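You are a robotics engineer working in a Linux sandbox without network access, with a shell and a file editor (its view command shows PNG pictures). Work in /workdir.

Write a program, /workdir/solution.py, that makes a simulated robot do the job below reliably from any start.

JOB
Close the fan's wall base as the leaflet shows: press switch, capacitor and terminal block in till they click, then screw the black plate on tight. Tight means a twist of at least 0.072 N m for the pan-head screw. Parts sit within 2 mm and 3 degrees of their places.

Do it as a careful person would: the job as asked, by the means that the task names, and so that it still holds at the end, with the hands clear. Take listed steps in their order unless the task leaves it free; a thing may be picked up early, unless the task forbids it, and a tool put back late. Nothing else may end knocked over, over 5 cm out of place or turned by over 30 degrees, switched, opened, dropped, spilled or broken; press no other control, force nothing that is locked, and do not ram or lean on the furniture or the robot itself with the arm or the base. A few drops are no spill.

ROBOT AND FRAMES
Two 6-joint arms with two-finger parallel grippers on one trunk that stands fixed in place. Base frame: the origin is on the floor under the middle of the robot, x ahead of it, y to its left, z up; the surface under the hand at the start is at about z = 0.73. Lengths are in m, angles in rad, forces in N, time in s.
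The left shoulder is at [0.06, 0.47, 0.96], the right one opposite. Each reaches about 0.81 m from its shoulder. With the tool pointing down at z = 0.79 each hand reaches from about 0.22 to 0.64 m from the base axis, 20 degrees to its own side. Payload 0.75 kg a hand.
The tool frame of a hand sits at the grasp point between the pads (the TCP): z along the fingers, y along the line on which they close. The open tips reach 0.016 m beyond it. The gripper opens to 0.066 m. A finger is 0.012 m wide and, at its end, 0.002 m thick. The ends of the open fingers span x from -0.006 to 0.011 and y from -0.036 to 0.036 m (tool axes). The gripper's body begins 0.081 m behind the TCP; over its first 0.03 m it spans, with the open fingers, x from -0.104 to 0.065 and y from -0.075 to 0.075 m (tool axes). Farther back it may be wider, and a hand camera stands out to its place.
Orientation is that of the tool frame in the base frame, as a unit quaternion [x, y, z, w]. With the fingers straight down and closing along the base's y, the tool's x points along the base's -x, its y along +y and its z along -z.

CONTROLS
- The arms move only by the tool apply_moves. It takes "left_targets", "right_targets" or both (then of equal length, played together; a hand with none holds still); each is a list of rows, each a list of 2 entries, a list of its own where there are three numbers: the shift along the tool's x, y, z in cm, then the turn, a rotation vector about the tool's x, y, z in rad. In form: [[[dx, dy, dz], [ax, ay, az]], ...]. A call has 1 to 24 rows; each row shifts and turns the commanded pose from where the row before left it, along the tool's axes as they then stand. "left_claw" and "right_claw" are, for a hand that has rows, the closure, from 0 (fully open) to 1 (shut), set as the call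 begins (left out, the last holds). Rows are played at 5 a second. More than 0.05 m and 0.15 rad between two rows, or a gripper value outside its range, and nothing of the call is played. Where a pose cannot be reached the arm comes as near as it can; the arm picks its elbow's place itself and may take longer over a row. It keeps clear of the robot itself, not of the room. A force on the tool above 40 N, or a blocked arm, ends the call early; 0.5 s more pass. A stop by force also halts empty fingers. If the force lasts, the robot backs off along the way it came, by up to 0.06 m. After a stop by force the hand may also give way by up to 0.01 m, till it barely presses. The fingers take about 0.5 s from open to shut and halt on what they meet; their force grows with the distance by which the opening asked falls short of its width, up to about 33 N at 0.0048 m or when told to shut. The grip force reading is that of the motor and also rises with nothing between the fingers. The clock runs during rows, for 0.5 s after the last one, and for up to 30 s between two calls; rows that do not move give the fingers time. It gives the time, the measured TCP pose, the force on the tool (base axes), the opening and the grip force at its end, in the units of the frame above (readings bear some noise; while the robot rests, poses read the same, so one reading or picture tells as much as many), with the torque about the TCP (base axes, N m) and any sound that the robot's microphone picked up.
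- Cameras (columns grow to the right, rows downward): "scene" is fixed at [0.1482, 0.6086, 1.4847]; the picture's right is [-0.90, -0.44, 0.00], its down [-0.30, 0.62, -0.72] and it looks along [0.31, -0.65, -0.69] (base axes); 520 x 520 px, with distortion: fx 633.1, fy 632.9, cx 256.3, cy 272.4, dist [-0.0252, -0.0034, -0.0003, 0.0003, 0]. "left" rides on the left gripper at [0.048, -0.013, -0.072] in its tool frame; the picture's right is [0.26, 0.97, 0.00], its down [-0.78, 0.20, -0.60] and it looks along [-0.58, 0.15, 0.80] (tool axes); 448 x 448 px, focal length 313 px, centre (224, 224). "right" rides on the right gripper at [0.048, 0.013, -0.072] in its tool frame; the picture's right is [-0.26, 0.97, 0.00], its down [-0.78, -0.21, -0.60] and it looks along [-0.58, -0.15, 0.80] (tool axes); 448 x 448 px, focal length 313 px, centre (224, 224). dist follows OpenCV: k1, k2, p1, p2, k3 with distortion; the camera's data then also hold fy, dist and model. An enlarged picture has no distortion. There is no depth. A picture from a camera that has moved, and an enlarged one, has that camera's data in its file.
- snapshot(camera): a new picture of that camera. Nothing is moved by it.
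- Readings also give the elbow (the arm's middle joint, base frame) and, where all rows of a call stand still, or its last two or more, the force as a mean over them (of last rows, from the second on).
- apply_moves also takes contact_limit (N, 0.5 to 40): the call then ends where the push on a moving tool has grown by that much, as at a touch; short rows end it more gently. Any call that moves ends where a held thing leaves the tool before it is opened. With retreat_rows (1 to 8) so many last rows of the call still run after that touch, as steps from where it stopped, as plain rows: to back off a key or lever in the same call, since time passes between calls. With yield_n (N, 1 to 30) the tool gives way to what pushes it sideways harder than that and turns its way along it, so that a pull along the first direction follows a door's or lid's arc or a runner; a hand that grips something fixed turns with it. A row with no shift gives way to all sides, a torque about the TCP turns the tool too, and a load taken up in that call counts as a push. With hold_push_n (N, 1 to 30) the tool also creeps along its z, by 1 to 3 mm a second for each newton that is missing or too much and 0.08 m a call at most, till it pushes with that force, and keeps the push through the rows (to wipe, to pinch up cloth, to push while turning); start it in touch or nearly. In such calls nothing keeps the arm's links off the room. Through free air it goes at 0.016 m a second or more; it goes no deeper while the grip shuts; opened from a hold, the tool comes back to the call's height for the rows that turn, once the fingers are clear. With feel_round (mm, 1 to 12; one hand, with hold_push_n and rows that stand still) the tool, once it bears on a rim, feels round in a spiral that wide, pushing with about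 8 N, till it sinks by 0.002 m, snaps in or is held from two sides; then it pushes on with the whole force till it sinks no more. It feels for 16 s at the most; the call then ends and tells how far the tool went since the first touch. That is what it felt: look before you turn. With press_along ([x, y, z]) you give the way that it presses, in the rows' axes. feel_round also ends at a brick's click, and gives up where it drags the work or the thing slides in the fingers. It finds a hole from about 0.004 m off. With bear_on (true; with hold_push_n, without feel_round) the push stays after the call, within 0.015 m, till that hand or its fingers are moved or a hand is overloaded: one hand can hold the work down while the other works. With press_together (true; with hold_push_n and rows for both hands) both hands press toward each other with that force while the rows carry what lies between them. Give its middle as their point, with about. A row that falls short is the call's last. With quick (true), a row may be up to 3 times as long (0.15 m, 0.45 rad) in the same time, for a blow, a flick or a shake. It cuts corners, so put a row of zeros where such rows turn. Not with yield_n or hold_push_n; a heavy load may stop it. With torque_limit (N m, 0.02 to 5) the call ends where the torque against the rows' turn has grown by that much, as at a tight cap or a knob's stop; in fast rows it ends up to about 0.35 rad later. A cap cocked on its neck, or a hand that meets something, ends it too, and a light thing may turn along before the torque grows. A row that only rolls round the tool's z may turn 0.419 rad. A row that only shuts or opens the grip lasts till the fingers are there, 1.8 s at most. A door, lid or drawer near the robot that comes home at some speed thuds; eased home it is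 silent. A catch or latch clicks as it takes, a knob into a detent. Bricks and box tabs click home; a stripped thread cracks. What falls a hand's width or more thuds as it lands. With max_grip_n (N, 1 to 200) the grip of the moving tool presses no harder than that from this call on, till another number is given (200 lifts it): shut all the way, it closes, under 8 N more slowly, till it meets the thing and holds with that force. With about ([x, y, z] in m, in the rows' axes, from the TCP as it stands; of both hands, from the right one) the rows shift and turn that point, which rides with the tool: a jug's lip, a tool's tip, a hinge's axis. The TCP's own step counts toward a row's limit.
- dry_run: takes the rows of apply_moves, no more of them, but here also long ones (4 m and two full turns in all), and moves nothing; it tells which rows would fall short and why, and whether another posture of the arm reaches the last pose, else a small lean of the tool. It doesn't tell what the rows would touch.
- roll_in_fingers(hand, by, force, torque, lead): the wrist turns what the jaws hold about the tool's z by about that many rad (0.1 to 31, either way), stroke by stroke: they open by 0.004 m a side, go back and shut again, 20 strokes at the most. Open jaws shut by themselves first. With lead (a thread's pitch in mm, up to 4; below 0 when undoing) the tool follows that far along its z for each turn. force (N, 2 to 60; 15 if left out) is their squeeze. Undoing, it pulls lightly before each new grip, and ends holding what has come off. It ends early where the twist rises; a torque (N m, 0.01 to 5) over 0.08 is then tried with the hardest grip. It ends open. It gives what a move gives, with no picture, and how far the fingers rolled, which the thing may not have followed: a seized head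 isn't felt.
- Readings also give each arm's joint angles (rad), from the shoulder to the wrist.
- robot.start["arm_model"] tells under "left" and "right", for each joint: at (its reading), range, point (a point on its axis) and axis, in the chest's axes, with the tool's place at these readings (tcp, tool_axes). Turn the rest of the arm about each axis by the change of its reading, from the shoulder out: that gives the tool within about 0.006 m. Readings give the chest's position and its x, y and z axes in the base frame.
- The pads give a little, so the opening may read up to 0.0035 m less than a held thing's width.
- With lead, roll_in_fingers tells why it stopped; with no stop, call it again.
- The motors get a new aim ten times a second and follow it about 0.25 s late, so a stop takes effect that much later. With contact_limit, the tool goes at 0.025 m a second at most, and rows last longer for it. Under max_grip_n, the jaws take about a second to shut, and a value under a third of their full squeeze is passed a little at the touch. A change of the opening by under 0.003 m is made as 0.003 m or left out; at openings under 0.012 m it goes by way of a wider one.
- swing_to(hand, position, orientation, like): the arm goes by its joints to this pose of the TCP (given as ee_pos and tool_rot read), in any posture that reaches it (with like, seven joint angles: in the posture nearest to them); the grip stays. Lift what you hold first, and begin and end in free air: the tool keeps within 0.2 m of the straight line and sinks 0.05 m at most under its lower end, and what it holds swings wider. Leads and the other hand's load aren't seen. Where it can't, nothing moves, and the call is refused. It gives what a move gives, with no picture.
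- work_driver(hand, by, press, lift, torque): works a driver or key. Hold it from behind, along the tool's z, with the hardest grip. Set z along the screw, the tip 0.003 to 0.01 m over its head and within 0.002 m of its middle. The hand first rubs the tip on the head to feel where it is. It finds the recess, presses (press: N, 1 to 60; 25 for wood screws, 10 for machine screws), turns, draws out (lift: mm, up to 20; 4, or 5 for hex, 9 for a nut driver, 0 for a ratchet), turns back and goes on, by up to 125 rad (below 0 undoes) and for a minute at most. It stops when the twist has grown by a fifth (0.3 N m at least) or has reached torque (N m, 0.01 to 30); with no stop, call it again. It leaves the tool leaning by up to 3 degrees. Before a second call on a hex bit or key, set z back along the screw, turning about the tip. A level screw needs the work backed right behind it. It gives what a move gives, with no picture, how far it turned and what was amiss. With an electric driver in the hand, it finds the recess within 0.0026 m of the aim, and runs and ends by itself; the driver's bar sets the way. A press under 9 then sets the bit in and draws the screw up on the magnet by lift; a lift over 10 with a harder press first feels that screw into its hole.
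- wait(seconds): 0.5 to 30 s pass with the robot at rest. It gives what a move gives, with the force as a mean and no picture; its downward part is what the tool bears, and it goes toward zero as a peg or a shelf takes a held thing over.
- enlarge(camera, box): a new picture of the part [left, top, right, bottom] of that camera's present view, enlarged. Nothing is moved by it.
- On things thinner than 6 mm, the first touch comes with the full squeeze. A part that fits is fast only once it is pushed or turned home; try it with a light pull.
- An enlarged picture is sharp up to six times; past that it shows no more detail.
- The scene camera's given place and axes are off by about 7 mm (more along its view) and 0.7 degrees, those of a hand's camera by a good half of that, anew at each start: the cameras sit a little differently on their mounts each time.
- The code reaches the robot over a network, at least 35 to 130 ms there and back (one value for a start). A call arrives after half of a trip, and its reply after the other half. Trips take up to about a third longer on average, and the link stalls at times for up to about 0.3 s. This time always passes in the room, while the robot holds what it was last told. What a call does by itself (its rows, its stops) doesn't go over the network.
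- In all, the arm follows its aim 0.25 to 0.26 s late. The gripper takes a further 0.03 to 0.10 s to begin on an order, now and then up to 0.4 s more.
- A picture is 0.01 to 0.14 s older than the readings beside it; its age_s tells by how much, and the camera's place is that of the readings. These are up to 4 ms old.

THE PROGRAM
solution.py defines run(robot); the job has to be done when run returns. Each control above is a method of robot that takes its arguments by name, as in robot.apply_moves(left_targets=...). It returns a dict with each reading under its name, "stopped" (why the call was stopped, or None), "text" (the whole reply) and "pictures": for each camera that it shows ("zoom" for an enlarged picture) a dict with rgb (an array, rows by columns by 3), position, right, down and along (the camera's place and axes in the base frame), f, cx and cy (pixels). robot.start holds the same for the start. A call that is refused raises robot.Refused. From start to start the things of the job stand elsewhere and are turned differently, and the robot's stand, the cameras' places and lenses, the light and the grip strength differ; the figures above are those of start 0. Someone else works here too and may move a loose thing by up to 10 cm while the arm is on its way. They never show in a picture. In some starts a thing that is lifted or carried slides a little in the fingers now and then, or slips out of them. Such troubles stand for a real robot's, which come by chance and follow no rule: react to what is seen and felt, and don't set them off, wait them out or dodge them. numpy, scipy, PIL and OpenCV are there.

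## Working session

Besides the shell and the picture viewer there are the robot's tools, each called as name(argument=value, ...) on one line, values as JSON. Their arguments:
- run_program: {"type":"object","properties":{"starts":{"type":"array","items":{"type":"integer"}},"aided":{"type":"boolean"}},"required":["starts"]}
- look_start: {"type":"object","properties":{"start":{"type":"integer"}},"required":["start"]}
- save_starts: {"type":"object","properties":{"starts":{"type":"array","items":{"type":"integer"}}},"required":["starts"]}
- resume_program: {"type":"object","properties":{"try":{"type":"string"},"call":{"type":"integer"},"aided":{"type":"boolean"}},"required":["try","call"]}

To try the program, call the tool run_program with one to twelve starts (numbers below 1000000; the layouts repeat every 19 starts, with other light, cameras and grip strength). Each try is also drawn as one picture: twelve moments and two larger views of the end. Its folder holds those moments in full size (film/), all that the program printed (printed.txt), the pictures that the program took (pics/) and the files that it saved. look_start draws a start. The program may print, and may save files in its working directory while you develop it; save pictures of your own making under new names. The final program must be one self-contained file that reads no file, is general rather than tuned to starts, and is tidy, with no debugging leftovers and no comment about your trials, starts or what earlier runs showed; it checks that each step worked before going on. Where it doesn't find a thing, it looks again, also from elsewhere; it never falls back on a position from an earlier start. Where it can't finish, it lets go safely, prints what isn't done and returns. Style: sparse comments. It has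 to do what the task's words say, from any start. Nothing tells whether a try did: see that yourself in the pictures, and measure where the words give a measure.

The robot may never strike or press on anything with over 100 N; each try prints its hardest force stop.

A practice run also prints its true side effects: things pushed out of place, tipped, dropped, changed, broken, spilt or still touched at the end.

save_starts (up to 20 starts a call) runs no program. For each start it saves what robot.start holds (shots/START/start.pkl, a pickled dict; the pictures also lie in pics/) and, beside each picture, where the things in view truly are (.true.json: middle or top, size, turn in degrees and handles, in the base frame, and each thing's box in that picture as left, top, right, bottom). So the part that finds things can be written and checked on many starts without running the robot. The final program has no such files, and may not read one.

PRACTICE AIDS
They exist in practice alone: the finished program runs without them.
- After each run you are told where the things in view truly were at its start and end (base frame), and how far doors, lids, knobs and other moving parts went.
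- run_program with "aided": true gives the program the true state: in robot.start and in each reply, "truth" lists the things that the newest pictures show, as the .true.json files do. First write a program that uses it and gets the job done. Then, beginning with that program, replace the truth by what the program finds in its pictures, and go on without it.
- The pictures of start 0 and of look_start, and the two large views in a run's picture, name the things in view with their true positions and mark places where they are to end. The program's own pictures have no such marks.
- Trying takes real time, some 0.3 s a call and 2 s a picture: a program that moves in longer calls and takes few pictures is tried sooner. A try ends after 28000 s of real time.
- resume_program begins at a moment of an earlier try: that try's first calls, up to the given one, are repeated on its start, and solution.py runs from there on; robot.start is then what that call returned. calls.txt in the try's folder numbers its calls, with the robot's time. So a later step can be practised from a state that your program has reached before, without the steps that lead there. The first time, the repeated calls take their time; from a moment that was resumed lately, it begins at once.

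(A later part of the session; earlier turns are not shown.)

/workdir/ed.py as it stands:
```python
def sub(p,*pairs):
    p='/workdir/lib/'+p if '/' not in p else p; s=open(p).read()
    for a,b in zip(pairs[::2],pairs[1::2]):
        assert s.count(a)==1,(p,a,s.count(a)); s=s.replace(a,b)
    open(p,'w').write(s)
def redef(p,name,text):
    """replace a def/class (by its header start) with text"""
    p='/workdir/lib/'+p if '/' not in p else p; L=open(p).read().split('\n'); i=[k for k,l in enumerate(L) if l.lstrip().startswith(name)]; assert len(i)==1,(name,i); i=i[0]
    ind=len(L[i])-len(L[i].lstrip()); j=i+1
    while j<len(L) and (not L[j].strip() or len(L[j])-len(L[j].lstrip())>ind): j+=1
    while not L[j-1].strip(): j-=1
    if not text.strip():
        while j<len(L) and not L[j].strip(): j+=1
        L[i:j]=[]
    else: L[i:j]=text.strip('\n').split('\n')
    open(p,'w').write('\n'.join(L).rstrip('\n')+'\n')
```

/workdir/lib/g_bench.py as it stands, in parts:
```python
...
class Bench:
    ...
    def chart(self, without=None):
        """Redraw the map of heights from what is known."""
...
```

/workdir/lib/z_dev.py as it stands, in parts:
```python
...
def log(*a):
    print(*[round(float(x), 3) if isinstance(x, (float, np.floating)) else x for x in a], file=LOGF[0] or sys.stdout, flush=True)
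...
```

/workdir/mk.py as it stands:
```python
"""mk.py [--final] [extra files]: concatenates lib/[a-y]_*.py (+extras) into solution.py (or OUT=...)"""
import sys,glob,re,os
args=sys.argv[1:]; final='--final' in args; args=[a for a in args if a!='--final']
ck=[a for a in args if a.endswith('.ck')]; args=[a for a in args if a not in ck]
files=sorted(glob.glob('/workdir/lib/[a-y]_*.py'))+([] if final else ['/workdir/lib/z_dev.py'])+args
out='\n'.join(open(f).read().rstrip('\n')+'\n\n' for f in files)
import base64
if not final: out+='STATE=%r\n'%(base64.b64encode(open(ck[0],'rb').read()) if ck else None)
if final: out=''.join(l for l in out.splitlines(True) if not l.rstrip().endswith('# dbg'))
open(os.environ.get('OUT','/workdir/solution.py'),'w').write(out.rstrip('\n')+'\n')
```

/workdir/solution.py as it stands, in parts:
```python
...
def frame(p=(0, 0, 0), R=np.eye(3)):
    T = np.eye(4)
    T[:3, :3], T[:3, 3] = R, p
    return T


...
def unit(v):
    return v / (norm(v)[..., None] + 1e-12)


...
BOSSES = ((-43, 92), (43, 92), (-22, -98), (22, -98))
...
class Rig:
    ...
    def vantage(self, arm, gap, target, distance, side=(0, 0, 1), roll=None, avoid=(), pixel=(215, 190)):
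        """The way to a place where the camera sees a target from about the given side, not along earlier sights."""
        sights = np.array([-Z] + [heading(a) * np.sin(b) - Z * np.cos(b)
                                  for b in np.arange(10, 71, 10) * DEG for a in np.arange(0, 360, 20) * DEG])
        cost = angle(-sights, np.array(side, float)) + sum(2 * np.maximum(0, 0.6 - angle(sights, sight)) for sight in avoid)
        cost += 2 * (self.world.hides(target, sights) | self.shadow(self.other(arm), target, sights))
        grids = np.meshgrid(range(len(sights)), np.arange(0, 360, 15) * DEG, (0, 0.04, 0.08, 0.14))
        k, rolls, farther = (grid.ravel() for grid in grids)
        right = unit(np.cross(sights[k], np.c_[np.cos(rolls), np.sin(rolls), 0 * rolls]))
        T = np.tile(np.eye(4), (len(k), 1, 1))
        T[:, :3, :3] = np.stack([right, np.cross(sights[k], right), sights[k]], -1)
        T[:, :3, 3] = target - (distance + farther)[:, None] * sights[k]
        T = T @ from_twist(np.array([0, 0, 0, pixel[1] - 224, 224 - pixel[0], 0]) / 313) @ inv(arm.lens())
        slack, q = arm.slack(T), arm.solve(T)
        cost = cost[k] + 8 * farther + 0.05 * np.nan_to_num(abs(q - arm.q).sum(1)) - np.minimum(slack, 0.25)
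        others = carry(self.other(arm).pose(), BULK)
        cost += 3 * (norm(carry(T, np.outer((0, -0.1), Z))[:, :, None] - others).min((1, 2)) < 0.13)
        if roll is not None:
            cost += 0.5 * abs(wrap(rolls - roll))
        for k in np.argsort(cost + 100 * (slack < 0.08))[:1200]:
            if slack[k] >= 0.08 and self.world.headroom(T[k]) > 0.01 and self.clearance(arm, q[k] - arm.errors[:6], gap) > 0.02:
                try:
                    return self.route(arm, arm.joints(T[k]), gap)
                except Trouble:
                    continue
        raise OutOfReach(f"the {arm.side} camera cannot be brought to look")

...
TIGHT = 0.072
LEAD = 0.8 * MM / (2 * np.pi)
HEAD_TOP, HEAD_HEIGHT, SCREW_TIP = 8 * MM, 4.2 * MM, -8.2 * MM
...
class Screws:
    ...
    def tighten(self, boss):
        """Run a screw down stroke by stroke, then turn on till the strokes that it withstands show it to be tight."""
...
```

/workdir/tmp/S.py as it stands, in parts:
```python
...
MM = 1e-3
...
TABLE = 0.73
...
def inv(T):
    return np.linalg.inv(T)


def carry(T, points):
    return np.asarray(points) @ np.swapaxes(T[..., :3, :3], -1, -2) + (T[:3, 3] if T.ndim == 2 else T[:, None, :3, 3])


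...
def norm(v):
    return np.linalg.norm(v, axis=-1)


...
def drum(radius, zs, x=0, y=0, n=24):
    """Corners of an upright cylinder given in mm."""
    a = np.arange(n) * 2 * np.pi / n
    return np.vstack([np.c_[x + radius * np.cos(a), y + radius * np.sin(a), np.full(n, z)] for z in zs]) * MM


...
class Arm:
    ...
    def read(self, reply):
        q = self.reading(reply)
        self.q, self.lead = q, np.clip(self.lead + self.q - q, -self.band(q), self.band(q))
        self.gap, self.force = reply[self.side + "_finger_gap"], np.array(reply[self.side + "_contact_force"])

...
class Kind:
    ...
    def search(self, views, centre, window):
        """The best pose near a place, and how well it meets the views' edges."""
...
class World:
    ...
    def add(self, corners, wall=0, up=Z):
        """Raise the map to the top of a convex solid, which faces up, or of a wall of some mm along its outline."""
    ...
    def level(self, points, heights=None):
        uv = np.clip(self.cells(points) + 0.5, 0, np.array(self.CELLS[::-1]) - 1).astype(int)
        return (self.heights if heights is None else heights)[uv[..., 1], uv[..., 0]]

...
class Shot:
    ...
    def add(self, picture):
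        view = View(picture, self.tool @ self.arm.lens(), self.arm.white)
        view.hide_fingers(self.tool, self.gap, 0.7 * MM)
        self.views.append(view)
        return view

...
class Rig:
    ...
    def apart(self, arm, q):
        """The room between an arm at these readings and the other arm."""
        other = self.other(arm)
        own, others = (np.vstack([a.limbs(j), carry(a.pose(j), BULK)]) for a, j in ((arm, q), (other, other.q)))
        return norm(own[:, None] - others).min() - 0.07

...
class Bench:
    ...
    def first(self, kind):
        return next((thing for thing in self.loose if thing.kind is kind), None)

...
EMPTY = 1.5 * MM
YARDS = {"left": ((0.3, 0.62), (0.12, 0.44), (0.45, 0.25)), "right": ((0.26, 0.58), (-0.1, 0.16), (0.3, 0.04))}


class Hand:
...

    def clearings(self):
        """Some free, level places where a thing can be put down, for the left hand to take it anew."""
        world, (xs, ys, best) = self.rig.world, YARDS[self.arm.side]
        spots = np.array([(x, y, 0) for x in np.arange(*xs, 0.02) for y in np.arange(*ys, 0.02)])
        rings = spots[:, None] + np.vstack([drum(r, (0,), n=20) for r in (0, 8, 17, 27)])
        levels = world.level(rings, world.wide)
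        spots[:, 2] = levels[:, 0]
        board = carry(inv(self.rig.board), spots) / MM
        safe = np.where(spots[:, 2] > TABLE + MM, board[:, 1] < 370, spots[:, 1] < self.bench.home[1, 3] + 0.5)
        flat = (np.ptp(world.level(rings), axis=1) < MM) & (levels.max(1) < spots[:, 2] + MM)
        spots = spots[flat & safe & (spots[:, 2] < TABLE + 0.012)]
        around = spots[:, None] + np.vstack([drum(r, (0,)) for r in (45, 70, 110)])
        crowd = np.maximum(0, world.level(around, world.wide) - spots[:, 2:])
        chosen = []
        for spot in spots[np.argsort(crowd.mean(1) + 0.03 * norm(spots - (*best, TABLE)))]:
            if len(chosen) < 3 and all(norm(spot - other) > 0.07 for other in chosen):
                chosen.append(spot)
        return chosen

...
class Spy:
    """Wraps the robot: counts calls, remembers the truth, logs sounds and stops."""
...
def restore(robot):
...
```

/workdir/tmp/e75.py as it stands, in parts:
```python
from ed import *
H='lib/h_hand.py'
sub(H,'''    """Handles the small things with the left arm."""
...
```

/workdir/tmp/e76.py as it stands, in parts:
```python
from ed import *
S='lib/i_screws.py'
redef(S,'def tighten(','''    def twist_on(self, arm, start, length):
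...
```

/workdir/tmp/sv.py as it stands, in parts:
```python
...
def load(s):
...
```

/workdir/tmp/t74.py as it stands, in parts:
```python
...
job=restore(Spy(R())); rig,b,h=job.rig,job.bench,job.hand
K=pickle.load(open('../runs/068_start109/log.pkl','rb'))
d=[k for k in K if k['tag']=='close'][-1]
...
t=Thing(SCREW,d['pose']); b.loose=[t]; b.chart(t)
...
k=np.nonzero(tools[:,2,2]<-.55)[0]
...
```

```bash
cd /workdir; for s in 4 11 14 17 1 3; do echo "######## $s"; sed -n '/=== TEST/,$p' runs/071_start$s/out.txt | grep -a "===\|^plan\|^pinch\|^helper\|^grip\|^lay aside\|TROUBLE\|^held\|^pregrasp\|^locate\|^stop\|^blocked" | cut -c1-190 | head -48; done
```

```text
######## 4
=== TEST away screw call 200 time 288.1
locate screw [281.61  14.28 730.91] [-0.89  0.41  0.2 ] share 0.85 likeness 1.30 sure inf <screw 3mm tilt 78>
pregrasp [-0.91 -0.32 -0.13] share 0.98
grip 7.7 of 9.2 [ 1.62 -0.65  0.71]
lay aside [ 0.28  0.14  0.75 -0.57 -3.08 -0.02] 0.909
=== RESULT True [('screw', array([278., 142., 734.])), ('capacitor', array([503., 353., 748.]))] plate [385, -298, 748] y-107 t0; block [560, 26, 747] y-84 t90; capacitor [504, 356, 746] y-1
=== TEST far screw call 228 time 338.7
locate screw [279.   141.69 731.93] [-0.9   0.39  0.19] share 0.76 likeness 1.19 sure inf <screw 3mm tilt 78>
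helper pinch (np.float64(0.01699577904658949), np.float64(0.931740683191427)) [279.   141.69 733.79] <screw 3mm tilt 78>
pregrasp [ 1.59  0.43 -0.81] share 0.94
grip 15.5 of 17.0 [ 4.86 -0.52  0.17]
lay aside [ 0.54 -0.12  0.75 -1.73  2.08  0.46] 0.909
=== RESULT True [('screw', array([ 539., -119.,  737.])), ('capacitor', array([503., 353., 748.]))] plate [385, -298, 748] y-107 t0; block [560, 26, 747] y-84 t90; capacitor [504, 356, 746] 
=== TEST back screw call 256 time 395.1
locate screw [ 541.51 -114.11  732.91] [-0.83  0.53  0.15] share 0.66 likeness 1.50 sure inf <screw 3mm tilt 78>
plan screw direct -1.00 chosen -0.20 here -1.00 last 1.00 lean 168 [0.48 0.28 0.74 1.36 0.   0.  ]
helper
pregrasp [-1.75  0.91  1.41] share 0.95
grip 8.0 of 9.6 [0.34 2.43 1.32]
lay aside [ 0.26 -0.04  0.75  2.85  1.03 -0.38] 0.778
locate screw [258.63 -38.72 730.68] [0.89 0.4  0.21] share 0.82 likeness 1.26 sure inf <screw 3mm tilt 78>
plan screw direct 0.26 chosen 0.26 here 1.00 last 1.00 lean 28 None
pregrasp [ 0.44 -0.34 -0.23] share 0.97
grip 7.9 of 9.0 [ 0.87 -0.61  0.33]
held 0.008
lay aside [ 0.49  0.28  0.75  0.52 -2.61  0.17] 0.909
=== RESULT True [('screw', array([477., 276., 746.])), ('capacitor', array([503., 353., 748.]))] plate [385, -298, 748] y-107 t0; block [560, 26, 747] y-84 t90; capacitor [504, 356, 746] y-1
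######## 11
=== TEST away screw call 151 time 226.9
locate screw [452.6  421.95 741.56] [-0.88  0.42  0.22] share 0.73 likeness 1.51 sure inf <screw 2mm tilt 78>
pregrasp [-0.74  0.16  0.51] share 0.91
grip 8.0 of 9.2 [-0.61 -0.3   0.71]
TROUBLE away : the screw cannot be laid down call 172 
lay aside [ 0.56  0.24  0.75 -0.81 -3.03  0.01] 0.906
locate screw [563.06 237.58 732.48] [-0.9   0.39  0.2 ] share 0.89 likeness 1.32 sure inf <screw 3mm tilt 78>
pregrasp [-0.81 -0.24  0.35] share 0.78
grip 7.8 of 9.1 [-0.35  0.45  0.2 ]
TROUBLE away : the screw cannot be laid down call 206 
lay aside [ 0.56  0.24  0.75 -0.56 -3.08 -0.  ] 0.877
locate screw [560.36 240.19 732.74] [-0.91  0.35  0.2 ] share 0.89 likeness 1.34 sure inf <screw 3mm tilt 78>
pregrasp [-1.36  0.43  0.69] share 0.98
grip 7.8 of 9.0 [ 1.35 -0.18  0.63]
lay aside [ 0.54  0.08  0.75  1.52  2.41 -0.26] 0.851
=== RESULT True [('screw', array([540.,  81., 736.])), ('switch', array([471., 226., 763.]))] plate [381, -271, 748] y-93 t0; block [467, 223, 761] y-94 t0; capacitor [483, 328, 746] y87 t90
=== TEST far screw call 245 time 386.7
locate screw [540.42  79.84 732.94] [-0.42  0.88  0.22] share 0.82 likeness 1.51 sure inf <screw 4mm tilt 78>
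helper pinch (np.float64(0.016992701277674774), np.float64(-1.0)) [540.42  79.84 733.79] <screw 4mm tilt 78>
=== RESULT True [('screw', array([540.,  80., 734.])), ('switch', array([471., 226., 763.]))] plate [381, -271, 748] y-93 t0; block [467, 223, 761] y-94 t0; capacitor [483, 328, 746] y87 t90
=== TEST back screw call 258 time 422.9
locate screw [541.57  79.74 736.62] [-0.35  0.81  0.47] share 0.29 likeness 0.12 sure inf <nothing>
locate screw [568.06 176.08 732.94] [0.21 0.95 0.21] share 0.84 likeness 1.35 sure inf <screw 3mm tilt 78>
plan screw direct 0.93 chosen 0.93 here 1.00 last 1.00 lean 38 None
pregrasp [-0.03  2.    0.17] share 0.94
grip 7.6 of 9.0 [2.17 0.4  1.11]
held 0.008
lay aside [ 0.56  0.25  0.75  2.05  1.56 -0.62] 0.909
=== RESULT True [('screw', array([559., 236., 734.])), ('switch', array([471., 226., 763.]))] plate [381, -271, 748] y-93 t0; block [467, 223, 761] y-94 t0; capacitor [483, 328, 746] y87 t90
######## 14
=== TEST away screw call 132 time 207.8
locate screw [539.03  53.67 733.13] [ 0.65 -0.74  0.2 ] share 0.71 likeness 1.29 sure inf <screw 11mm tilt 78>
pregrasp [ 0.13  0.05 -0.31] share 0.87
grip 8.0 of 12.4 [4.22 3.14 0.93]
lay aside [ 0.26  0.05  0.75  1.62 -2.33  0.29] 0.838
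=== RESULT True [('screw', array([264.,  46., 735.])), ('switch', array([481., 295., 753.]))] plate [404, -277, 748] y-93 t0; block [497, 288, 756] y138 t90; capacitor [574, 205, 737] y-77 t
=== TEST far screw call 173 time 295.4
locate screw [264.18  45.91 734.13] [-0.45 -0.86  0.23] share 0.85 likeness 1.17 sure inf <screw 12mm tilt 78>
helper pinch (np.float64(0.009566728659724353), np.float64(1.0)) [264.18  45.91 733.8 ] <screw 12mm tilt 78>
pregrasp [-0.04 -1.15  0.17] share 0.89
grip 7.7 of 9.6 [-0.45 -1.38  0.54]
lay aside [ 0.54 -0.14  0.75 -3.08 -0.55 -0.04] 0.596
=== RESULT True [('screw', array([ 538., -141.,  734.])), ('switch', array([481., 295., 753.]))] plate [404, -277, 748] y-93 t0; block [497, 288, 756] y138 t90; capacitor [574, 205, 737] y-7
=== TEST back screw call 210 time 369.0
locate screw [ 540.28 -139.67  733.03] [0.88 0.42 0.22] share 0.71 likeness 1.28 sure inf <screw 11mm tilt 78>
plan screw direct -1.00 chosen -1.00 here -1.00 last 1.00 lean 166 None
helper
pregrasp [0.72 0.77 0.03] share 0.79
grip 7.7 of 9.1 [0.16 2.52 0.88]
lay aside [ 0.26  0.04  0.75 -1.41 -2.73 -0.06] 0.826
locate screw [260.8   41.9  733.47] [-0.6   0.76  0.24] share 0.85 likeness 1.19 sure inf <screw 11mm tilt 78>
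plan screw direct -0.15 chosen -0.15 here 1.00 last 1.00 lean 32 None
pinch
pregrasp [-0.07  0.16  0.74] share 0.87
grip 7.7 of 9.1 [ 0.13 -1.28  0.93]
TROUBLE back : the screw cannot be laid down call 276 
locate screw [267.8   40.62 734.4 ] [-0.38  0.91  0.19] share 0.76 likeness 1.27 sure inf <screw 11mm tilt 78>
plan screw direct -0.15 chosen -0.15 here 1.00 last 1.00 lean 27 None
pinch
pregrasp [-0.42  0.26  0.59] share 0.89
grip 7.7 of 9.1 [-0.35 -1.15  0.8 ]
TROUBLE back : the screw cannot be laid down call 307 
locate screw [268.95  37.34 733.66] [-0.4   0.89  0.23] share 0.79 likeness 1.21 sure inf <screw 11mm tilt 78>
plan screw direct -0.15 chosen -0.15 here 0.96 last 1.00 lean 27 None
pinch
pregrasp [-0.22  0.06  0.28] share 0.85
grip 7.7 of 9.1 [1.73 0.22 1.47]
TROUBLE back : the screw cannot be laid down call 337 
locate screw [260.65  44.82 745.1 ] [-0.33  0.83  0.45] share 0.00 likeness 0.04 sure inf <nothing>
locate screw [233.51  86.36 733.7 ] [-0.46  0.86  0.2 ] share 0.81 likeness 1.34 sure inf <screw 12mm tilt 78>
plan screw direct -1.00 chosen -1.00 here -1.00 last 1.00 lean 168 None
pinch
pregrasp [-0.32  0.31  0.18] share 0.81
grip 7.7 of 11.3 [0.25 0.28 1.34]
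TROUBLE back : the screw cannot be laid down call 381 
locate screw [236.88  83.75 733.93] [-0.66  0.72  0.22] share 0.78 likeness 1.36 sure inf <screw 12mm tilt 78>
plan screw direct -0.15 chosen -0.15 here 0.17 last 1.00 lean 42 None
pinch
######## 17
=== TEST away screw call 148 time 227.4
locate screw [284.59 150.26 733.22] [-0.82 -0.54  0.2 ] share 0.76 likeness 1.39 sure inf <screw 3mm tilt 78>
pregrasp [-0.18  0.03 -0.24] share 0.67
grip 7.7 of 9.1 [ 0.24 -0.77  0.76]
TROUBLE away : the screw cannot be laid down call 168 
lay aside [ 0.54  0.24  0.75  0.82 -3.02 -0.02] 0.909
locate screw [538.25 239.6  732.73] [-0.82 -0.54  0.2 ] share 0.80 likeness 1.52 sure inf <screw 5mm tilt 78>
pregrasp [-0.26  0.02 -0.42] share 0.66
grip 7.7 of 9.1 [ 2.38 -1.73  0.35]
TROUBLE away : the screw cannot be laid down call 202 
lay aside [ 0.54  0.24  0.75  0.81 -3.03  0.  ] 0.909
locate screw [539.24 239.29 732.97] [-0.8  -0.57  0.19] share 0.78 likeness 1.52 sure inf <screw 5mm tilt 78>
pregrasp [ 0.16  0.18 -0.29] share 0.94
grip 7.7 of 9.2 [ 1.81 -1.54  0.28]
lay aside [ 0.54  0.12  0.75 -2.64  1.69 -0.01] 0.214
=== RESULT True [('screw', array([538., 118., 735.])), ('switch', array([465., 226., 765.]))] plate [363, -252, 748] y179 t0; block [462, 228, 761] y-92 t0; capacitor [497, 316, 746] y-163 t
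=== TEST far screw call 245 time 402.1
locate screw [539.56 116.98 732.04] [-0.48  0.79  0.38] share 0.66 likeness 1.44 sure inf <screw 4mm tilt 78>
helper pinch (np.float64(0.016993675373850416), np.float64(-1.0)) [539.56 116.98 733.8 ] <screw 3mm tilt 78>
=== RESULT True [('screw', array([540., 117., 734.])), ('switch', array([465., 226., 765.]))] plate [363, -252, 748] y179 t0; block [462, 228, 761] y-92 t0; capacitor [497, 316, 746] y-163 t
=== TEST back screw call 255 time 427.6
locate screw [539.83 116.86 732.48] [-0.43  0.88  0.21] share 0.76 likeness 1.45 sure inf <screw 4mm tilt 78>
plan screw direct 0.33 chosen 0.48 here 1.00 last 1.00 lean 8 [0.56 0.36 0.73 0.32 1.8  2.22]
pregrasp [-0.12  0.03 -0.39] share 0.96
grip 7.9 of 9.0 [ 1.06 -0.48 -0.41]
locate screw [560.36 359.42 732.98] [0.38 0.9  0.2 ] share 0.77 likeness 1.47 sure inf <screw 6mm tilt 78>
plan screw direct 0.85 chosen 0.85 here 1.00 last 1.00 lean 38 None
pregrasp [ 0.07  0.15 -0.61] share 0.84
grip 7.9 of 9.0 [-0.8   0.68  0.68]
held 0.008
lay aside [ 0.54  0.25  0.75  2.23  1.46 -0.76] 0.909
=== RESULT True [('screw', array([540., 238., 735.])), ('switch', array([465., 226., 765.]))] plate [363, -252, 748] y179 t0; block [462, 228, 761] y-92 t0; capacitor [497, 316, 746] y-163 t
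######## 1
=== TEST away switch call 152 time 217.3
locate switch [480.2  187.25 755.37] [-1.    0.04 -0.06] share 0.70 likeness 2.38 sure 0.40 <block 6mm tilt 90>
pregrasp [-0.37 -0.33 -1.45] share 0.76
grip 21.9 of 23.8 [ 0.35 -0.57  1.18]
lay aside [ 0.28 -0.02  0.77 -2.22 -2.2   0.01] 0.909
=== RESULT True [('switch', array([283., -17., 747.])), ('capacitor', array([440., 389., 751.]))] plate [341, -265, 748] y129 t0; block [291, -15, 747] y179 t90; capacitor [437, 394, 746] y9
=== TEST far switch call 177 time 269.7
locate switch [284.04 -14.87 744.58] [-1.    0.03 -0.02] share 0.60 likeness 2.65 sure 0.60 <block 7mm tilt 90>
helper pinch (np.float64(0.02365491881723719), np.float64(1.0)) [284.04 -14.87 746.8 ] <block 7mm tilt 90>
pregrasp [-0.57 -1.19 -2.05] share 0.74
grip 21.9 of 23.7 [ 0.35  0.07 -0.06]
lay aside [ 0.54 -0.16  0.77  2.22  2.22  0.  ] 0.873
=== RESULT True [('switch', array([ 539., -159.,  746.])), ('capacitor', array([440., 389., 751.]))] plate [341, -265, 748] y129 t0; block [546, -157, 747] y179 t90; capacitor [437, 394, 746
=== TEST back switch call 207 time 332.0
locate switch [ 538.27 -159.31  745.09] [-1.    0.03 -0.06] share 0.69 likeness 2.69 sure 0.24 <block 8mm tilt 90>
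locate switch [ 538.29 -159.31  745.02] [-1.    0.03 -0.05] share 0.61 likeness 2.54 sure 0.41 <block 8mm tilt 90>
plan switch direct -0.90 chosen -0.18 here -0.90 last 0.94 lean 10 [0.48 0.28 0.76 1.57 0.   0.  ]
helper
pregrasp [-0.81 -0.38 -1.3 ] share 0.82
grip 21.9 of 23.6 [0.53 0.12 0.43]
lay aside [ 0.28 -0.02  0.77 -2.22 -2.22  0.02] 0.909
locate switch [283.25 -21.51 744.45] [-1.    0.02 -0.02] share 0.64 likeness 2.49 sure 0.65 <block 7mm tilt 90>
plan switch direct -0.90 chosen 0.08 here 1.00 last 0.94 lean 0 [ 0.48  0.28  0.76 -1.55  0.27 -0.27]
pinch
pregrasp [ 0.13 -0.13 -2.04] share 0.83
grip 21.9 of 23.2 [-0.72 -0.03  0.26]
lay aside [ 0.48  0.28  0.78 -2.21 -2.21 -0.01] 0.909
locate switch [481.71 279.14 755.02] [-1.   -0.   -0.03] share 0.74 likeness 2.31 sure 0.46 <block 5mm tilt 90>
plan switch direct 0.15 chosen 0.15 here 1.00 last 0.94 lean 45 None
pregrasp [ 0.12  0.42 -0.74] share 0.78
grip 32.9 of 33.6 [-0.06 -1.2  -0.03]
held 0.033
lay aside [ 0.47  0.28  0.77 -2.9  -0.   -1.2 ] 0.909
=== RESULT True [('switch', array([483., 279., 756.])), ('capacitor', array([440., 389., 751.]))] plate [341, -265, 748] y129 t0; block [488, 281, 756] y173 t90; capacitor [437, 394, 746] y9
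######## 3
=== TEST away capacitor call 153 time 219.5
locate capacitor [424.69 412.59 746.86] [ 0.4   0.91 -0.11] share 0.68 likeness 2.95 sure 0.56 <capacitor 3mm tilt 90>
pregrasp [ 1.11  0.35 -1.3 ] share 1.00
grip 23.0 of 26.2 [ 0.98 -0.88  0.16]
lay aside [ 0.26  0.06  0.75 -0.54 -3.09 -0.  ] 0.909
=== RESULT True [('capacitor', array([259.,  65., 736.])), ('screw', array([277.,  16., 734.]))] plate [340, -294, 748] y-154 t0; block [542, 76, 747] y58 t90; capacitor [258, 65, 737] y162 
=== TEST far capacitor call 179 time 268.1
locate capacitor [259.45  64.58 736.7 ] [ 0.29  0.92 -0.26] share 0.75 likeness 2.84 sure 0.05 <capacitor 2mm tilt 90>
locate capacitor [259.39  64.51 736.72] [ 0.29  0.93 -0.23] share 0.76 likeness 2.83 sure 0.10 <capacitor 1mm tilt 90>
locate capacitor [259.39  64.48 736.79] [ 0.29  0.93 -0.23] share 0.80 likeness 2.82 sure 0.16 <capacitor 1mm tilt 90>
helper pinch (np.float64(0.025411578634259004), np.float64(0.9109395280931445)) [259.39  64.48 736.93] <capacitor 1mm tilt 90>
pregrasp [ 2.23  0.69 -2.24] share 0.80
grip 23.1 of 25.4 [0.74 1.09 0.79]
lay aside [ 0.54 -0.12  0.75  2.8   1.43 -0.  ] 0.21
=== RESULT True [('capacitor', array([ 538., -121.,  738.])), ('screw', array([277.,  16., 734.]))] plate [340, -294, 748] y-154 t0; block [542, 76, 747] y58 t90; capacitor [535, -122, 737] 
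=== TEST back capacitor call 215 time 352.1
locate capacitor [ 537.17 -120.69  735.62] [ 0.82 -0.56  0.11] share 0.84 likeness 3.13 sure 0.58 <capacitor 3mm tilt 90>
plan capacitor direct -0.90 chosen -0.18 here -0.90 last 0.96 lean 90 [0.48 0.4  0.76 1.57 0.   0.  ]
helper
pregrasp [ 0.72 -0.42 -1.06] share 1.00
grip 22.9 of 26.6 [-0.17  0.92  1.23]
lay aside [ 0.26  0.06  0.76 -1.21  2.87  0.02] 0.824
locate capacitor [258.89  59.54 735.78] [ 0.73 -0.67  0.08] share 0.82 likeness 2.56 sure 0.63 <capacitor 3mm tilt 90>
plan capacitor direct -0.00 chosen 0.34 here 1.00 last 0.96 lean 0 [ 0.48  0.4   0.75 -0.82  1.41  0.82]
pregrasp [ 0.22 -0.2  -1.02] share 0.97
grip 34.8 of 35.8 [-0.28 -0.13  0.46]
locate capacitor [479.08 400.09 746.79] [ 0.5   0.85 -0.16] share 0.72 likeness 3.04 sure 0.39 <capacitor 2mm tilt 90>
plan capacitor direct 0.68 chosen 0.68 here 1.00 last 0.96 lean 55 None
pregrasp [-0.05 -1.99  0.81] share 0.99
grip 34.8 of 35.8 [-0.01  0.12  0.09]
held 0.035
lay aside [ 0.48  0.41  0.76  1.91  1.43 -0.98] 0.897
=== RESULT True [('capacitor', array([479., 397., 747.])), ('screw', array([277.,  16., 734.]))] plate [340, -294, 748] y-154 t0; block [542, 76, 747] y58 t90; capacitor [480, 397, 746] y164
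```

```bash
cd /workdir && cat > tmp/e77.py <<'EOF'
from ed import *
H='lib/h_hand.py'
sub(H,'''YARDS = {"left": ((0.3, 0.62), (0.12, 0.44), (0.45, 0.25)), "right": ((0.26, 0.58), (-0.1, 0.16), (0.3, 0.04))}
''','''
# Where things may be put down for the left hand to take anew: a range of x, a range of y, and the handiest place in them
SIDE_YARD = (0.3, 0.62), (0.12, 0.44), (0.45, 0.25)
FRONT_YARD = (0.24, 0.33), (-0.06, 0.17), (0.29, 0.06)
''')
redef(H,'def clearings(','''    def free_spots(self, xs, ys, best):
        """The free, level spots in a yard, the roomiest first."""
        world = self.rig.world
        spots = np.array([(x, y, 0) for x in np.arange(*xs, 0.02) for y in np.arange(*ys, 0.02)])
        rings = spots[:, None] + np.vstack([drum(r, (0,), n=20) for r in (0, 8, 17, 27)])
        levels = world.level(rings, world.wide)
        spots[:, 2] = levels[:, 0]
        board = carry(inv(self.rig.board), spots) / MM
        safe = np.where(spots[:, 2] > TABLE + MM, board[:, 1] < 370, spots[:, 1] < self.bench.home[1, 3] + 0.5)
        flat = (np.ptp(world.level(rings), axis=1) < MM) & (levels.max(1) < spots[:, 2] + MM)
        spots = spots[flat & safe & (spots[:, 2] < TABLE + 0.012)]
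        around = spots[:, None] + np.vstack([drum(r, (0,)) for r in (45, 70, 110)])
        crowd = np.maximum(0, world.level(around, world.wide) - spots[:, 2:])
        return spots[np.argsort(crowd.mean(1) + 0.03 * norm(spots - (*best, TABLE)))]

    def clearings(self):
        """A few free spots within this arm's reach, well apart."""
        yards, chosen = (SIDE_YARD, FRONT_YARD) if self.arm is self.rig.left else (FRONT_YARD,), []
        for spot in np.vstack([self.free_spots(*yard) for yard in yards]):
            if len(chosen) < 3 and all(norm(spot - other) > 0.07 for other in chosen):
                chosen.append(spot)
        return chosen
''')
EOF
PYTHONPATH=. python tmp/e77.py && OUT=tmp/S.py python mk.py && cd tmp && cat > t84.py <<'EOF'
import pickle,base64,time,glob,re,numpy as np
import S
from S import *
seen=set()
for f in sorted(glob.glob('../runs/0[56]*/s03.ck'),reverse=True):
    n=int(re.search(r'start(\d+)',f)[1])%19
    if n in seen: continue
    class R:
        start=pickle.load(open(f'../shots/{n}/start.pkl','rb'))
        class Refused(Exception): pass
    S.STATE=base64.b64encode(open(f,'rb').read())
    try: job=restore(Spy(R()))
    except Exception as e: print(f,e); continue
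    seen.add(n); h=job.hand
    print(n,f[8:20],len(job.bench.loose),[tuple((c[:2]*100).round().astype(int).tolist()) for c in h.clearings()],[tuple((c[:2]*100).round().astype(int).tolist()) for c in h.helper.clearings()])
EOF
timeout 300 python t84.py
```

```text
18 068_start56/ 8 [(48, 28), (56, 32), (56, 22)] [(28, 16), (26, 6), (26, -4)]
17 068_start55/ 7 [(56, 24), (58, 38), (30, 42)] [(28, -2), (28, 8), (24, 16)]
8 068_start46/ 8 [(48, 28), (48, 36), (30, 38)] [(28, 16), (28, 8), (26, -6)]
4 068_start42/ 7 [(48, 28), (56, 22), (56, 30)] [(28, 16), (28, 8), (28, -2)]
3 068_start41/ 8 [(50, 38), (30, 34), (56, 26)] [(28, 16), (28, 8), (26, -4)]
2 068_start40/ 7 [(30, 26), (30, 18), (58, 30)] [(30, 16), (30, 2), (28, -6)]
1 068_start39/ 7 [(48, 30), (30, 42), (56, 30)] [(26, 4), (26, -4), (26, 12)]
0 068_start38/ 8 [(56, 32), (56, 24), (56, 42)] [(28, 2), (28, -6), (28, 14)]
14 068_start109 8 [(30, 28), (30, 36), (36, 18)] [(28, 16), (28, 0), (28, 8)]
12 068_start107 7 [(58, 24), (58, 36), (56, 16)] [(28, 14), (28, 4), (26, -4)]
10 068_start105 9 [(46, 40), (48, 30), (56, 30)] [(26, 6), (26, 14), (26, -2)]
5 068_start100 8 [(50, 38), (30, 28), (58, 40)] [(28, 2), (28, 10), (28, -6)]
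15 060_start34/ 7 [(50, 36), (30, 30), (56, 24)] [(28, -2), (28, 14), (28, 6)]
9 060_start28/ 7 [(30, 30), (30, 18), (30, 38)] [(28, 4), (28, 14), (28, -4)]
6 060_start25/ 7 [(48, 28), (48, 36), (56, 32)] [(28, 6), (26, -2), (24, 12)]
7 058_start7/s 8 [(56, 42), (56, 32), (28, 6)] [(28, 6), (26, -2), (24, 12)]
16 058_start16/ 7 [(46, 28), (54, 26), (56, 34)] [(26, 6), (26, 14), (26, -6)]
13 058_start13/ 7 [(46, 32), (56, 24), (56, 40)] [(28, 4), (26, -4), (24, 12)]
11 058_start11/ 7 [(56, 24), (56, 34), (56, 42)] [(28, 16), (28, 6), (26, -2)]
```

```bash
cd /workdir && grep -a "^notice\|=== \|off workplace" runs/071_start14/out.txt | cut -c1-150 | head -60; cd tmp; cat > t85.py <<'EOF'
exec(open('t74.py').read().split("K=pickle")[0].replace('s09','s03'))
K=pickle.load(open('../runs/071_start14/log.pkl','rb'))
print(rig.places, b.home[:3,3], [(t.kind.name,(t.place*1000).round()) for t in b.loose])
for d in [k for k in K if k['tag']=='close'][::6]:
    rig.places[:]=d['places']; b.chart(); print(rig.places.round(3).tolist(), [c.round(2).tolist() for c in h.clearings()])
EOF
timeout 250 python t85.py
```

```text
=== STEP 0 calibrating call 0 time 0
=== STEP 1 bringing the board near call 52 time 108.9
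off workplace [  52.23 -132.41    0.      0.      0.      4.68]
off workplace [  7.5   -6.33   0.     0.     0.   -58.51]
=== STEP 2 finding the parts call 94 time 180.1
notice capacitor [563.72 213.91 742.29] share 0.93 shown 0.50 likeness 3.17 <capacitor 15mm tilt 90>
notice terminal block [451.2  382.16 752.09] share 0.84 shown 0.85 likeness 2.18 <block 15mm tilt 90>
notice terminal block [607.86 249.15 743.09] share 0.55 shown 1.00 likeness 2.27 <nothing>
notice switch [480.02 294.36 752.85] share 0.96 shown 1.00 likeness 2.54 <block 18mm tilt 90>
notice switch [487.26 180.73 752.85] share 0.32 shown 0.15 likeness 0.00 <screw 20mm tilt 78>
notice switch [337.23 114.99 752.85] share 0.65 shown 0.29 likeness 2.41 <nothing>
notice switch [488.27 304.94 752.85] share 0.95 shown 1.00 likeness 2.58 <block 18mm tilt 90>
notice screw [484.09 188.05 744.35] share 0.69 shown 1.00 likeness 1.34 <screw 14mm tilt 78>
notice screw [597.85 251.67 735.35] share 0.40 shown 1.00 likeness 0.46 <nothing>
notice screw [612.05 275.32 735.35] share 0.33 shown 1.00 likeness 0.48 <nothing>
notice screw [463.01 234.35 744.35] share 0.37 shown 1.00 likeness 0.03 <nothing>
notice capacitor [565.72 199.59 742.29] share 0.93 shown 1.00 likeness 3.04 <capacitor 13mm tilt 90>
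notice screw [553.75 145.2  735.35] share 0.84 shown 1.00 likeness 1.33 <screw 12mm tilt 78>
notice screw [559.79 101.97 735.35] share 0.74 shown 1.00 likeness 1.50 <screw 12mm tilt 78>
notice screw [540.56  49.34 735.35] share 0.78 shown 1.00 likeness 1.52 <screw 12mm tilt 78>
notice screw [621.23  55.78 735.35] share 0.41 shown 1.00 likeness 0.05 <nothing>
notice screw [534.16  58.73 735.35] share 0.71 shown 1.00 likeness 1.52 <screw 12mm tilt 78>
notice screw [609.65 276.12 735.35] share 0.33 shown 1.00 likeness 0.20 <nothing>
notice screw [703.02 -26.34 735.35] share 0.64 shown 0.36 likeness 0.00 <nothing>
notice screw [656.99 222.09 735.35] share 0.35 shown 1.00 likeness 0.19 <nothing>
notice screw [608.81 387.3  735.35] share 0.43 shown 1.00 likeness 0.24 <nothing>
notice screw [608.83 273.09 735.35] share 0.32 shown 1.00 likeness 0.10 <nothing>
notice screw [595.29 251.55 735.35] share 0.29 shown 1.00 likeness 0.30 <nothing>
notice screw [706.86 171.39 735.35] share 0.79 shown 0.21 likeness 0.00 <nothing>
notice screw [610.8  399.23 735.35] share 0.41 shown 1.00 likeness 0.24 <nothing>
notice screw [426.27 216.87 745.35] share 0.41 shown 1.00 likeness 0.32 <nothing>
=== TEST away screw call 132 time 207.8
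=== RESULT True [('screw', array([264.,  46., 735.])), ('switch', array([481., 295., 753.]))] plate [404, -277, 748] y-93 t0; block [497, 288, 756] y1
=== TEST far screw call 173 time 295.4
=== RESULT True [('screw', array([ 538., -141.,  734.])), ('switch', array([481., 295., 753.]))] plate [404, -277, 748] y-93 t0; block [497, 288, 756]
=== TEST back screw call 210 time 369.0
notice screw [230.81  91.4  735.35] share 0.97 shown 1.00 likeness 1.48 <screw 11mm tilt 78>
notice screw [ 411.73 -169.59  744.35] share 0.49 shown 0.57 likeness 0.14 <nothing>
notice screw [ 425.04 -130.14  744.35] share 0.37 shown 1.00 likeness 0.12 <nothing>
notice screw [ 394.6  -120.38  744.35] share 0.43 shown 1.00 likeness 0.23 <nothing>
notice screw [ 399.5  -128.78  744.35] share 0.46 shown 1.00 likeness 0.06 <nothing>
notice screw [267.07  86.51 735.35] share 0.96 shown 1.00 likeness 1.50 <screw 12mm tilt 78>
notice screw [235.63  92.3  735.35] share 0.96 shown 1.00 likeness 1.49 <screw 12mm tilt 78>
=== RESULT False [('switch', array([481., 295., 753.])), ('capacitor', array([562., 205., 742.]))] plate [404, -277, 748] y-93 t0; block [497, 288, 75
[[ 0.41  0.03 -0.06]
 [ 0.41  0.03 -0.06]] [ 0.45 -0.09  0.73] [('switch', array([486., 289., 752.])), ('capacitor', array([560., 207., 741.])), ('screw', array([494., 177., 744.])), ('terminal block', array([449., 376., 753.])), ('screw', array([557., 143., 735.])), ('screw', array([556.,  98., 735.])), ('terminal block', array([606., 251., 761.])), ('screw', array([515., 159., 744.]))]
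[[0.407, 0.035, -0.059], [0.408, 0.034, -0.056]] [[0.28, 0.16, 0.73], [0.28, 0.06, 0.73], [0.26, -0.02, 0.73]]
[[0.407, 0.035, -0.059], [0.408, 0.034, -0.056]] [[0.28, 0.16, 0.73], [0.28, 0.06, 0.73], [0.26, -0.02, 0.73]]
[[0.407, 0.035, -0.06], [0.408, 0.034, -0.056]] [[0.28, 0.16, 0.73], [0.28, 0.06, 0.73], [0.26, -0.02, 0.73]]
[[0.407, 0.035, -0.059], [0.408, 0.034, -0.056]] [[0.28, 0.16, 0.73], [0.28, 0.06, 0.73], [0.26, -0.02, 0.73]]
[[0.407, 0.035, -0.058], [0.408, 0.034, -0.055]] [[0.28, 0.16, 0.73], [0.28, 0.06, 0.73], [0.26, -0.02, 0.73]]
[[0.407, 0.035, -0.059], [0.408, 0.034, -0.056]] [[0.28, 0.16, 0.73], [0.28, 0.06, 0.73], [0.26, -0.02, 0.73]]
[[0.407, 0.035, -0.059], [0.408, 0.034, -0.056]] [[0.28, 0.16, 0.73], [0.28, 0.06, 0.73], [0.26, -0.02, 0.73]]
[[0.408, 0.035, -0.059], [0.408, 0.034, -0.056]] [[0.28, 0.16, 0.73], [0.28, 0.06, 0.73], [0.26, -0.02, 0.73]]
```

```bash
cd /workdir && python mk.py --final && python chk.py solution.py --unused; awk 'length>130' solution.py | wc -l; grep -c "dbg\|log(" solution.py; cp solution.py tmp/F.py; cd tmp; cat > t86.py <<'EOF'
import numpy as np, types
import F
from F import *
rng=np.random.default_rng(0)
class A: gap=0.015; side='left'
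def trial(true):
    arm=A(); st=dict(h=4.8e-3,turn=0.,n=0,q=0.)
    rig=types.SimpleNamespace(settle=lambda *a,**k:0.0,reset=lambda a:0,rise=lambda a:0,park=lambda a:0,right=None)
    bench=types.SimpleNamespace(rig=rig,fitted=[],chart=lambda:0)
    s=Screws(bench,None)
    s.hover=lambda b:(arm,-1.4,1.4)
    P=lambda: frame(Z*(st['h']-HEAD_TOP+HEAD_HEIGHT))
    s.straddle=lambda *a:(P(),0.0)
    s.find_head=lambda *a:(P(),np.r_[np.cos(2*st['turn']),np.sin(2*st['turn'])] if st['h']<=0 else unit(rng.normal(size=2))*.3)
    def move(to):
        if arm.gap<0.01 and st['h']>0: st['h']=max(0,st['h']-(to-st['q'])*LEAD); st['turn']+=to-st['q']
        st['q']=to; st['n']+=1
    def roll(a,to,gap,push=0): arm.gap=gap or 0.0078; move(to)
    def feel(a,by,steps):
        held=arm.gap<0.01 and st['h']<=0; move(st['q']+by); st['n']+=steps-1; return .1+true*held+rng.normal()*.016
    s.roll,s.feel=roll,feel
    s.tighten(BOSSES[0]); return s.twists[BOSSES[0]],st['n']
for true in (.094,.08,.06):
    r=np.array([trial(true) for _ in range(200)]); print(true,r.mean(0),r.std(0),(r[:,0]>=TIGHT).mean())
EOF
timeout 200 python t86.py; sed -n '/def twist_on/,/^# The job/p' F.py
```

```text
unused local views in right_way_up 786
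unused local T in housing_edges 1357
unused local view in housing_edges 1357
unused name Exception
0
3
0.094 [9.51061e-02 9.57550e+01] [9.60410042e-03 1.19626492e+01] 0.995
0.08 [8.27348741e-02 1.22665000e+02] [7.57498859e-03 4.54683711e+01] 0.945
0.06 [6.08518396e-02 2.28810000e+02] [7.30924613e-03 3.15584204e+01] 0.065
    def twist_on(self, arm, start, length):
        """Turn at a head with the hardest grip. Gives the grip's width, and the torque beyond that of an idle stroke."""
        self.roll(arm, start, 0.0)
        torque, width = self.feel(arm, length, 5), arm.gap
        self.roll(arm, start, ROUND_HEAD)
        return width, torque - self.feel(arm, length, 5)

    def tighten(self, boss):
        """Run a screw down stroke by stroke, then turn on till the strokes that it withstands show it to be tight."""
        rig = self.rig
        arm, *span = self.hover(boss)
        pose, floor = self.straddle(arm, boss, *span)
        middle, sweep = np.mean(span), np.ptp(span)
        origin, before, felt, stalled, unseen, twists = pose, None, None, False, 0, []
        height = pose[2, 3] + HEAD_TOP - HEAD_HEIGHT - floor
        for count in range(80):
            strokes = [(0, 2 * WRIST, 1.9), (middle, 0.75 * np.pi, 0.65 if sweep > 2.3 else 9), (middle, 1.14, 0.5)]
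            centre, length = next(((c, a) for c, a, least in strokes if height > least * MM and not stalled), (middle, np.pi / 4))
            last = length == np.pi / 4
            self.roll(arm, centre - length / 2, ROUND_HEAD)
            found = self.find_head(arm, pose)
            unseen = 0 if found else unseen + 1
            if unseen > 3:
                raise Trouble("a screw's head cannot be seen")
            pose, look = found or (pose, None)
            if norm((pose - origin)[:2, 3]) > 8 * MM:
                raise Trouble("the housing is being dragged along")
            height = pose[2, 3] + HEAD_TOP - HEAD_HEIGHT - floor
            likeness = 0 if before is None or look is None else before @ look
            if likeness > 0.35 and (last or height < 1.2 * MM):
                stalled, twists = True, twists + [felt] * (felt is not None)
            if len(twists) >= 5 and np.mean(twists) >= TIGHT + 0.03 / len(twists) or len(twists) >= 16:
                break
            before = felt = None
            level = max(height + 0.3 * MM, 2.9 * MM) if length > np.pi else max(height, 0) + 0.7 * MM
            pads = np.array([(2 if last else 0.7) * MM, 0, TIP[2]])
            if rig.settle(arm, np.r_[pose[:2, 3], floor + level], pads, height=1.2) > 2 * MM:
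                rig.reset(arm)
                continue
            try:
                if last and stalled:
                    width, felt = self.twist_on(arm, centre - length / 2, length)
                else:
                    self.roll(arm, centre + length / 2, 0.0, min(2.5 + count / 3, 6) * (length > np.pi and height > 3.5 * MM))
                    width = arm.gap
            except Trouble as trouble:
                width, look = arm.gap, None
            if not found and width < EMPTY:
                raise Trouble("the fingers have lost a screw's head")
            before = look if 6.8 * MM < width < 9 * MM else None
            height -= length * LEAD
        rig.rise(arm)
        if len(twists) < 5 or height > 2 * MM:
            raise Trouble("a screw does not go home")
        self.twists[boss] = np.mean(twists)
        self.bench.fitted.append(Thing(SCREW, screw_at(boss, 0)))
        self.bench.chart()
        if arm is rig.right:
            rig.park(arm)


# The job
```

```bash
cd /workdir && cat > tmp/e78.py <<'EOF'
from ed import *
sub('lib/i_screws.py','''            except Trouble as trouble:
                log("stroke:", trouble)  # dbg
''','''            except Trouble:
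                log("stroke:", sys.exc_info()[1])  # dbg
''','''                stalled, twists = True, twists + [felt] * (felt is not None)
''','''                stalled = True
                twists += [] if felt is None else [felt]
''')
EOF
PYTHONPATH=. python tmp/e78.py && python mk.py --final && python chk.py solution.py --unused; awk 'length>130' solution.py | wc -l; grep -n "dbg\|log(\|Exception\| as trouble" solution.py | cut -c1-140; cp solution.py tmp/F.py; cp solution.py tmp/final_072.py; rm -rf lib_bak_072; cp -r lib lib_bak_072; cd tmp && timeout 200 python t86.py; cd ..; wc -l solution.py; head -20 solution.py
```

```text
unused local views in right_way_up 786
unused local T in housing_edges 1357
unused local view in housing_edges 1357
unused name Exception
0
16:class Trouble(Exception):
303:    "grey": lambda r, g, b, level: np.clip(np.log((b + 12) / (r + 12)), -0.45, -0.05) * 2.5,
306:    "any": lambda r, g, b, level: np.log(np.dstack([r + 20, b + 20, ((b + 15) / (r + 15)) ** 1.5])) * 0.6,
1996:    patch = sample(np.log(view.rgb.mean(2) + 20), overhead(view, carry(pose, Z * HEAD_TOP), 2.6 * MM, 0.1 * MM)[1])
2474:            except (Trouble, self.robot.Refused, ArithmeticError, LookupError, ValueError, cv2.error) as trouble:
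0.094 [9.51061e-02 9.57550e+01] [9.60410042e-03 1.19626492e+01] 0.995
0.08 [8.27348741e-02 1.22665000e+02] [7.57498859e-03 4.54683711e+01] 0.945
0.06 [6.08518396e-02 2.28810000e+02] [7.30924613e-03 3.15584204e+01] 0.065
2489 solution.py
"""Closes the fan's wall base: three parts pressed in, the plate laid on and screwed tight."""
import itertools
import re

import cv2
import numpy as np
from scipy.linalg import block_diag
from scipy.spatial.transform import Rotation

MM = 1e-3
DEG = np.pi / 180
X, Y, Z = np.eye(3)
TABLE = 0.73


class Trouble(Exception):
    """A step that did not work."""


class OutOfReach(Trouble):
```

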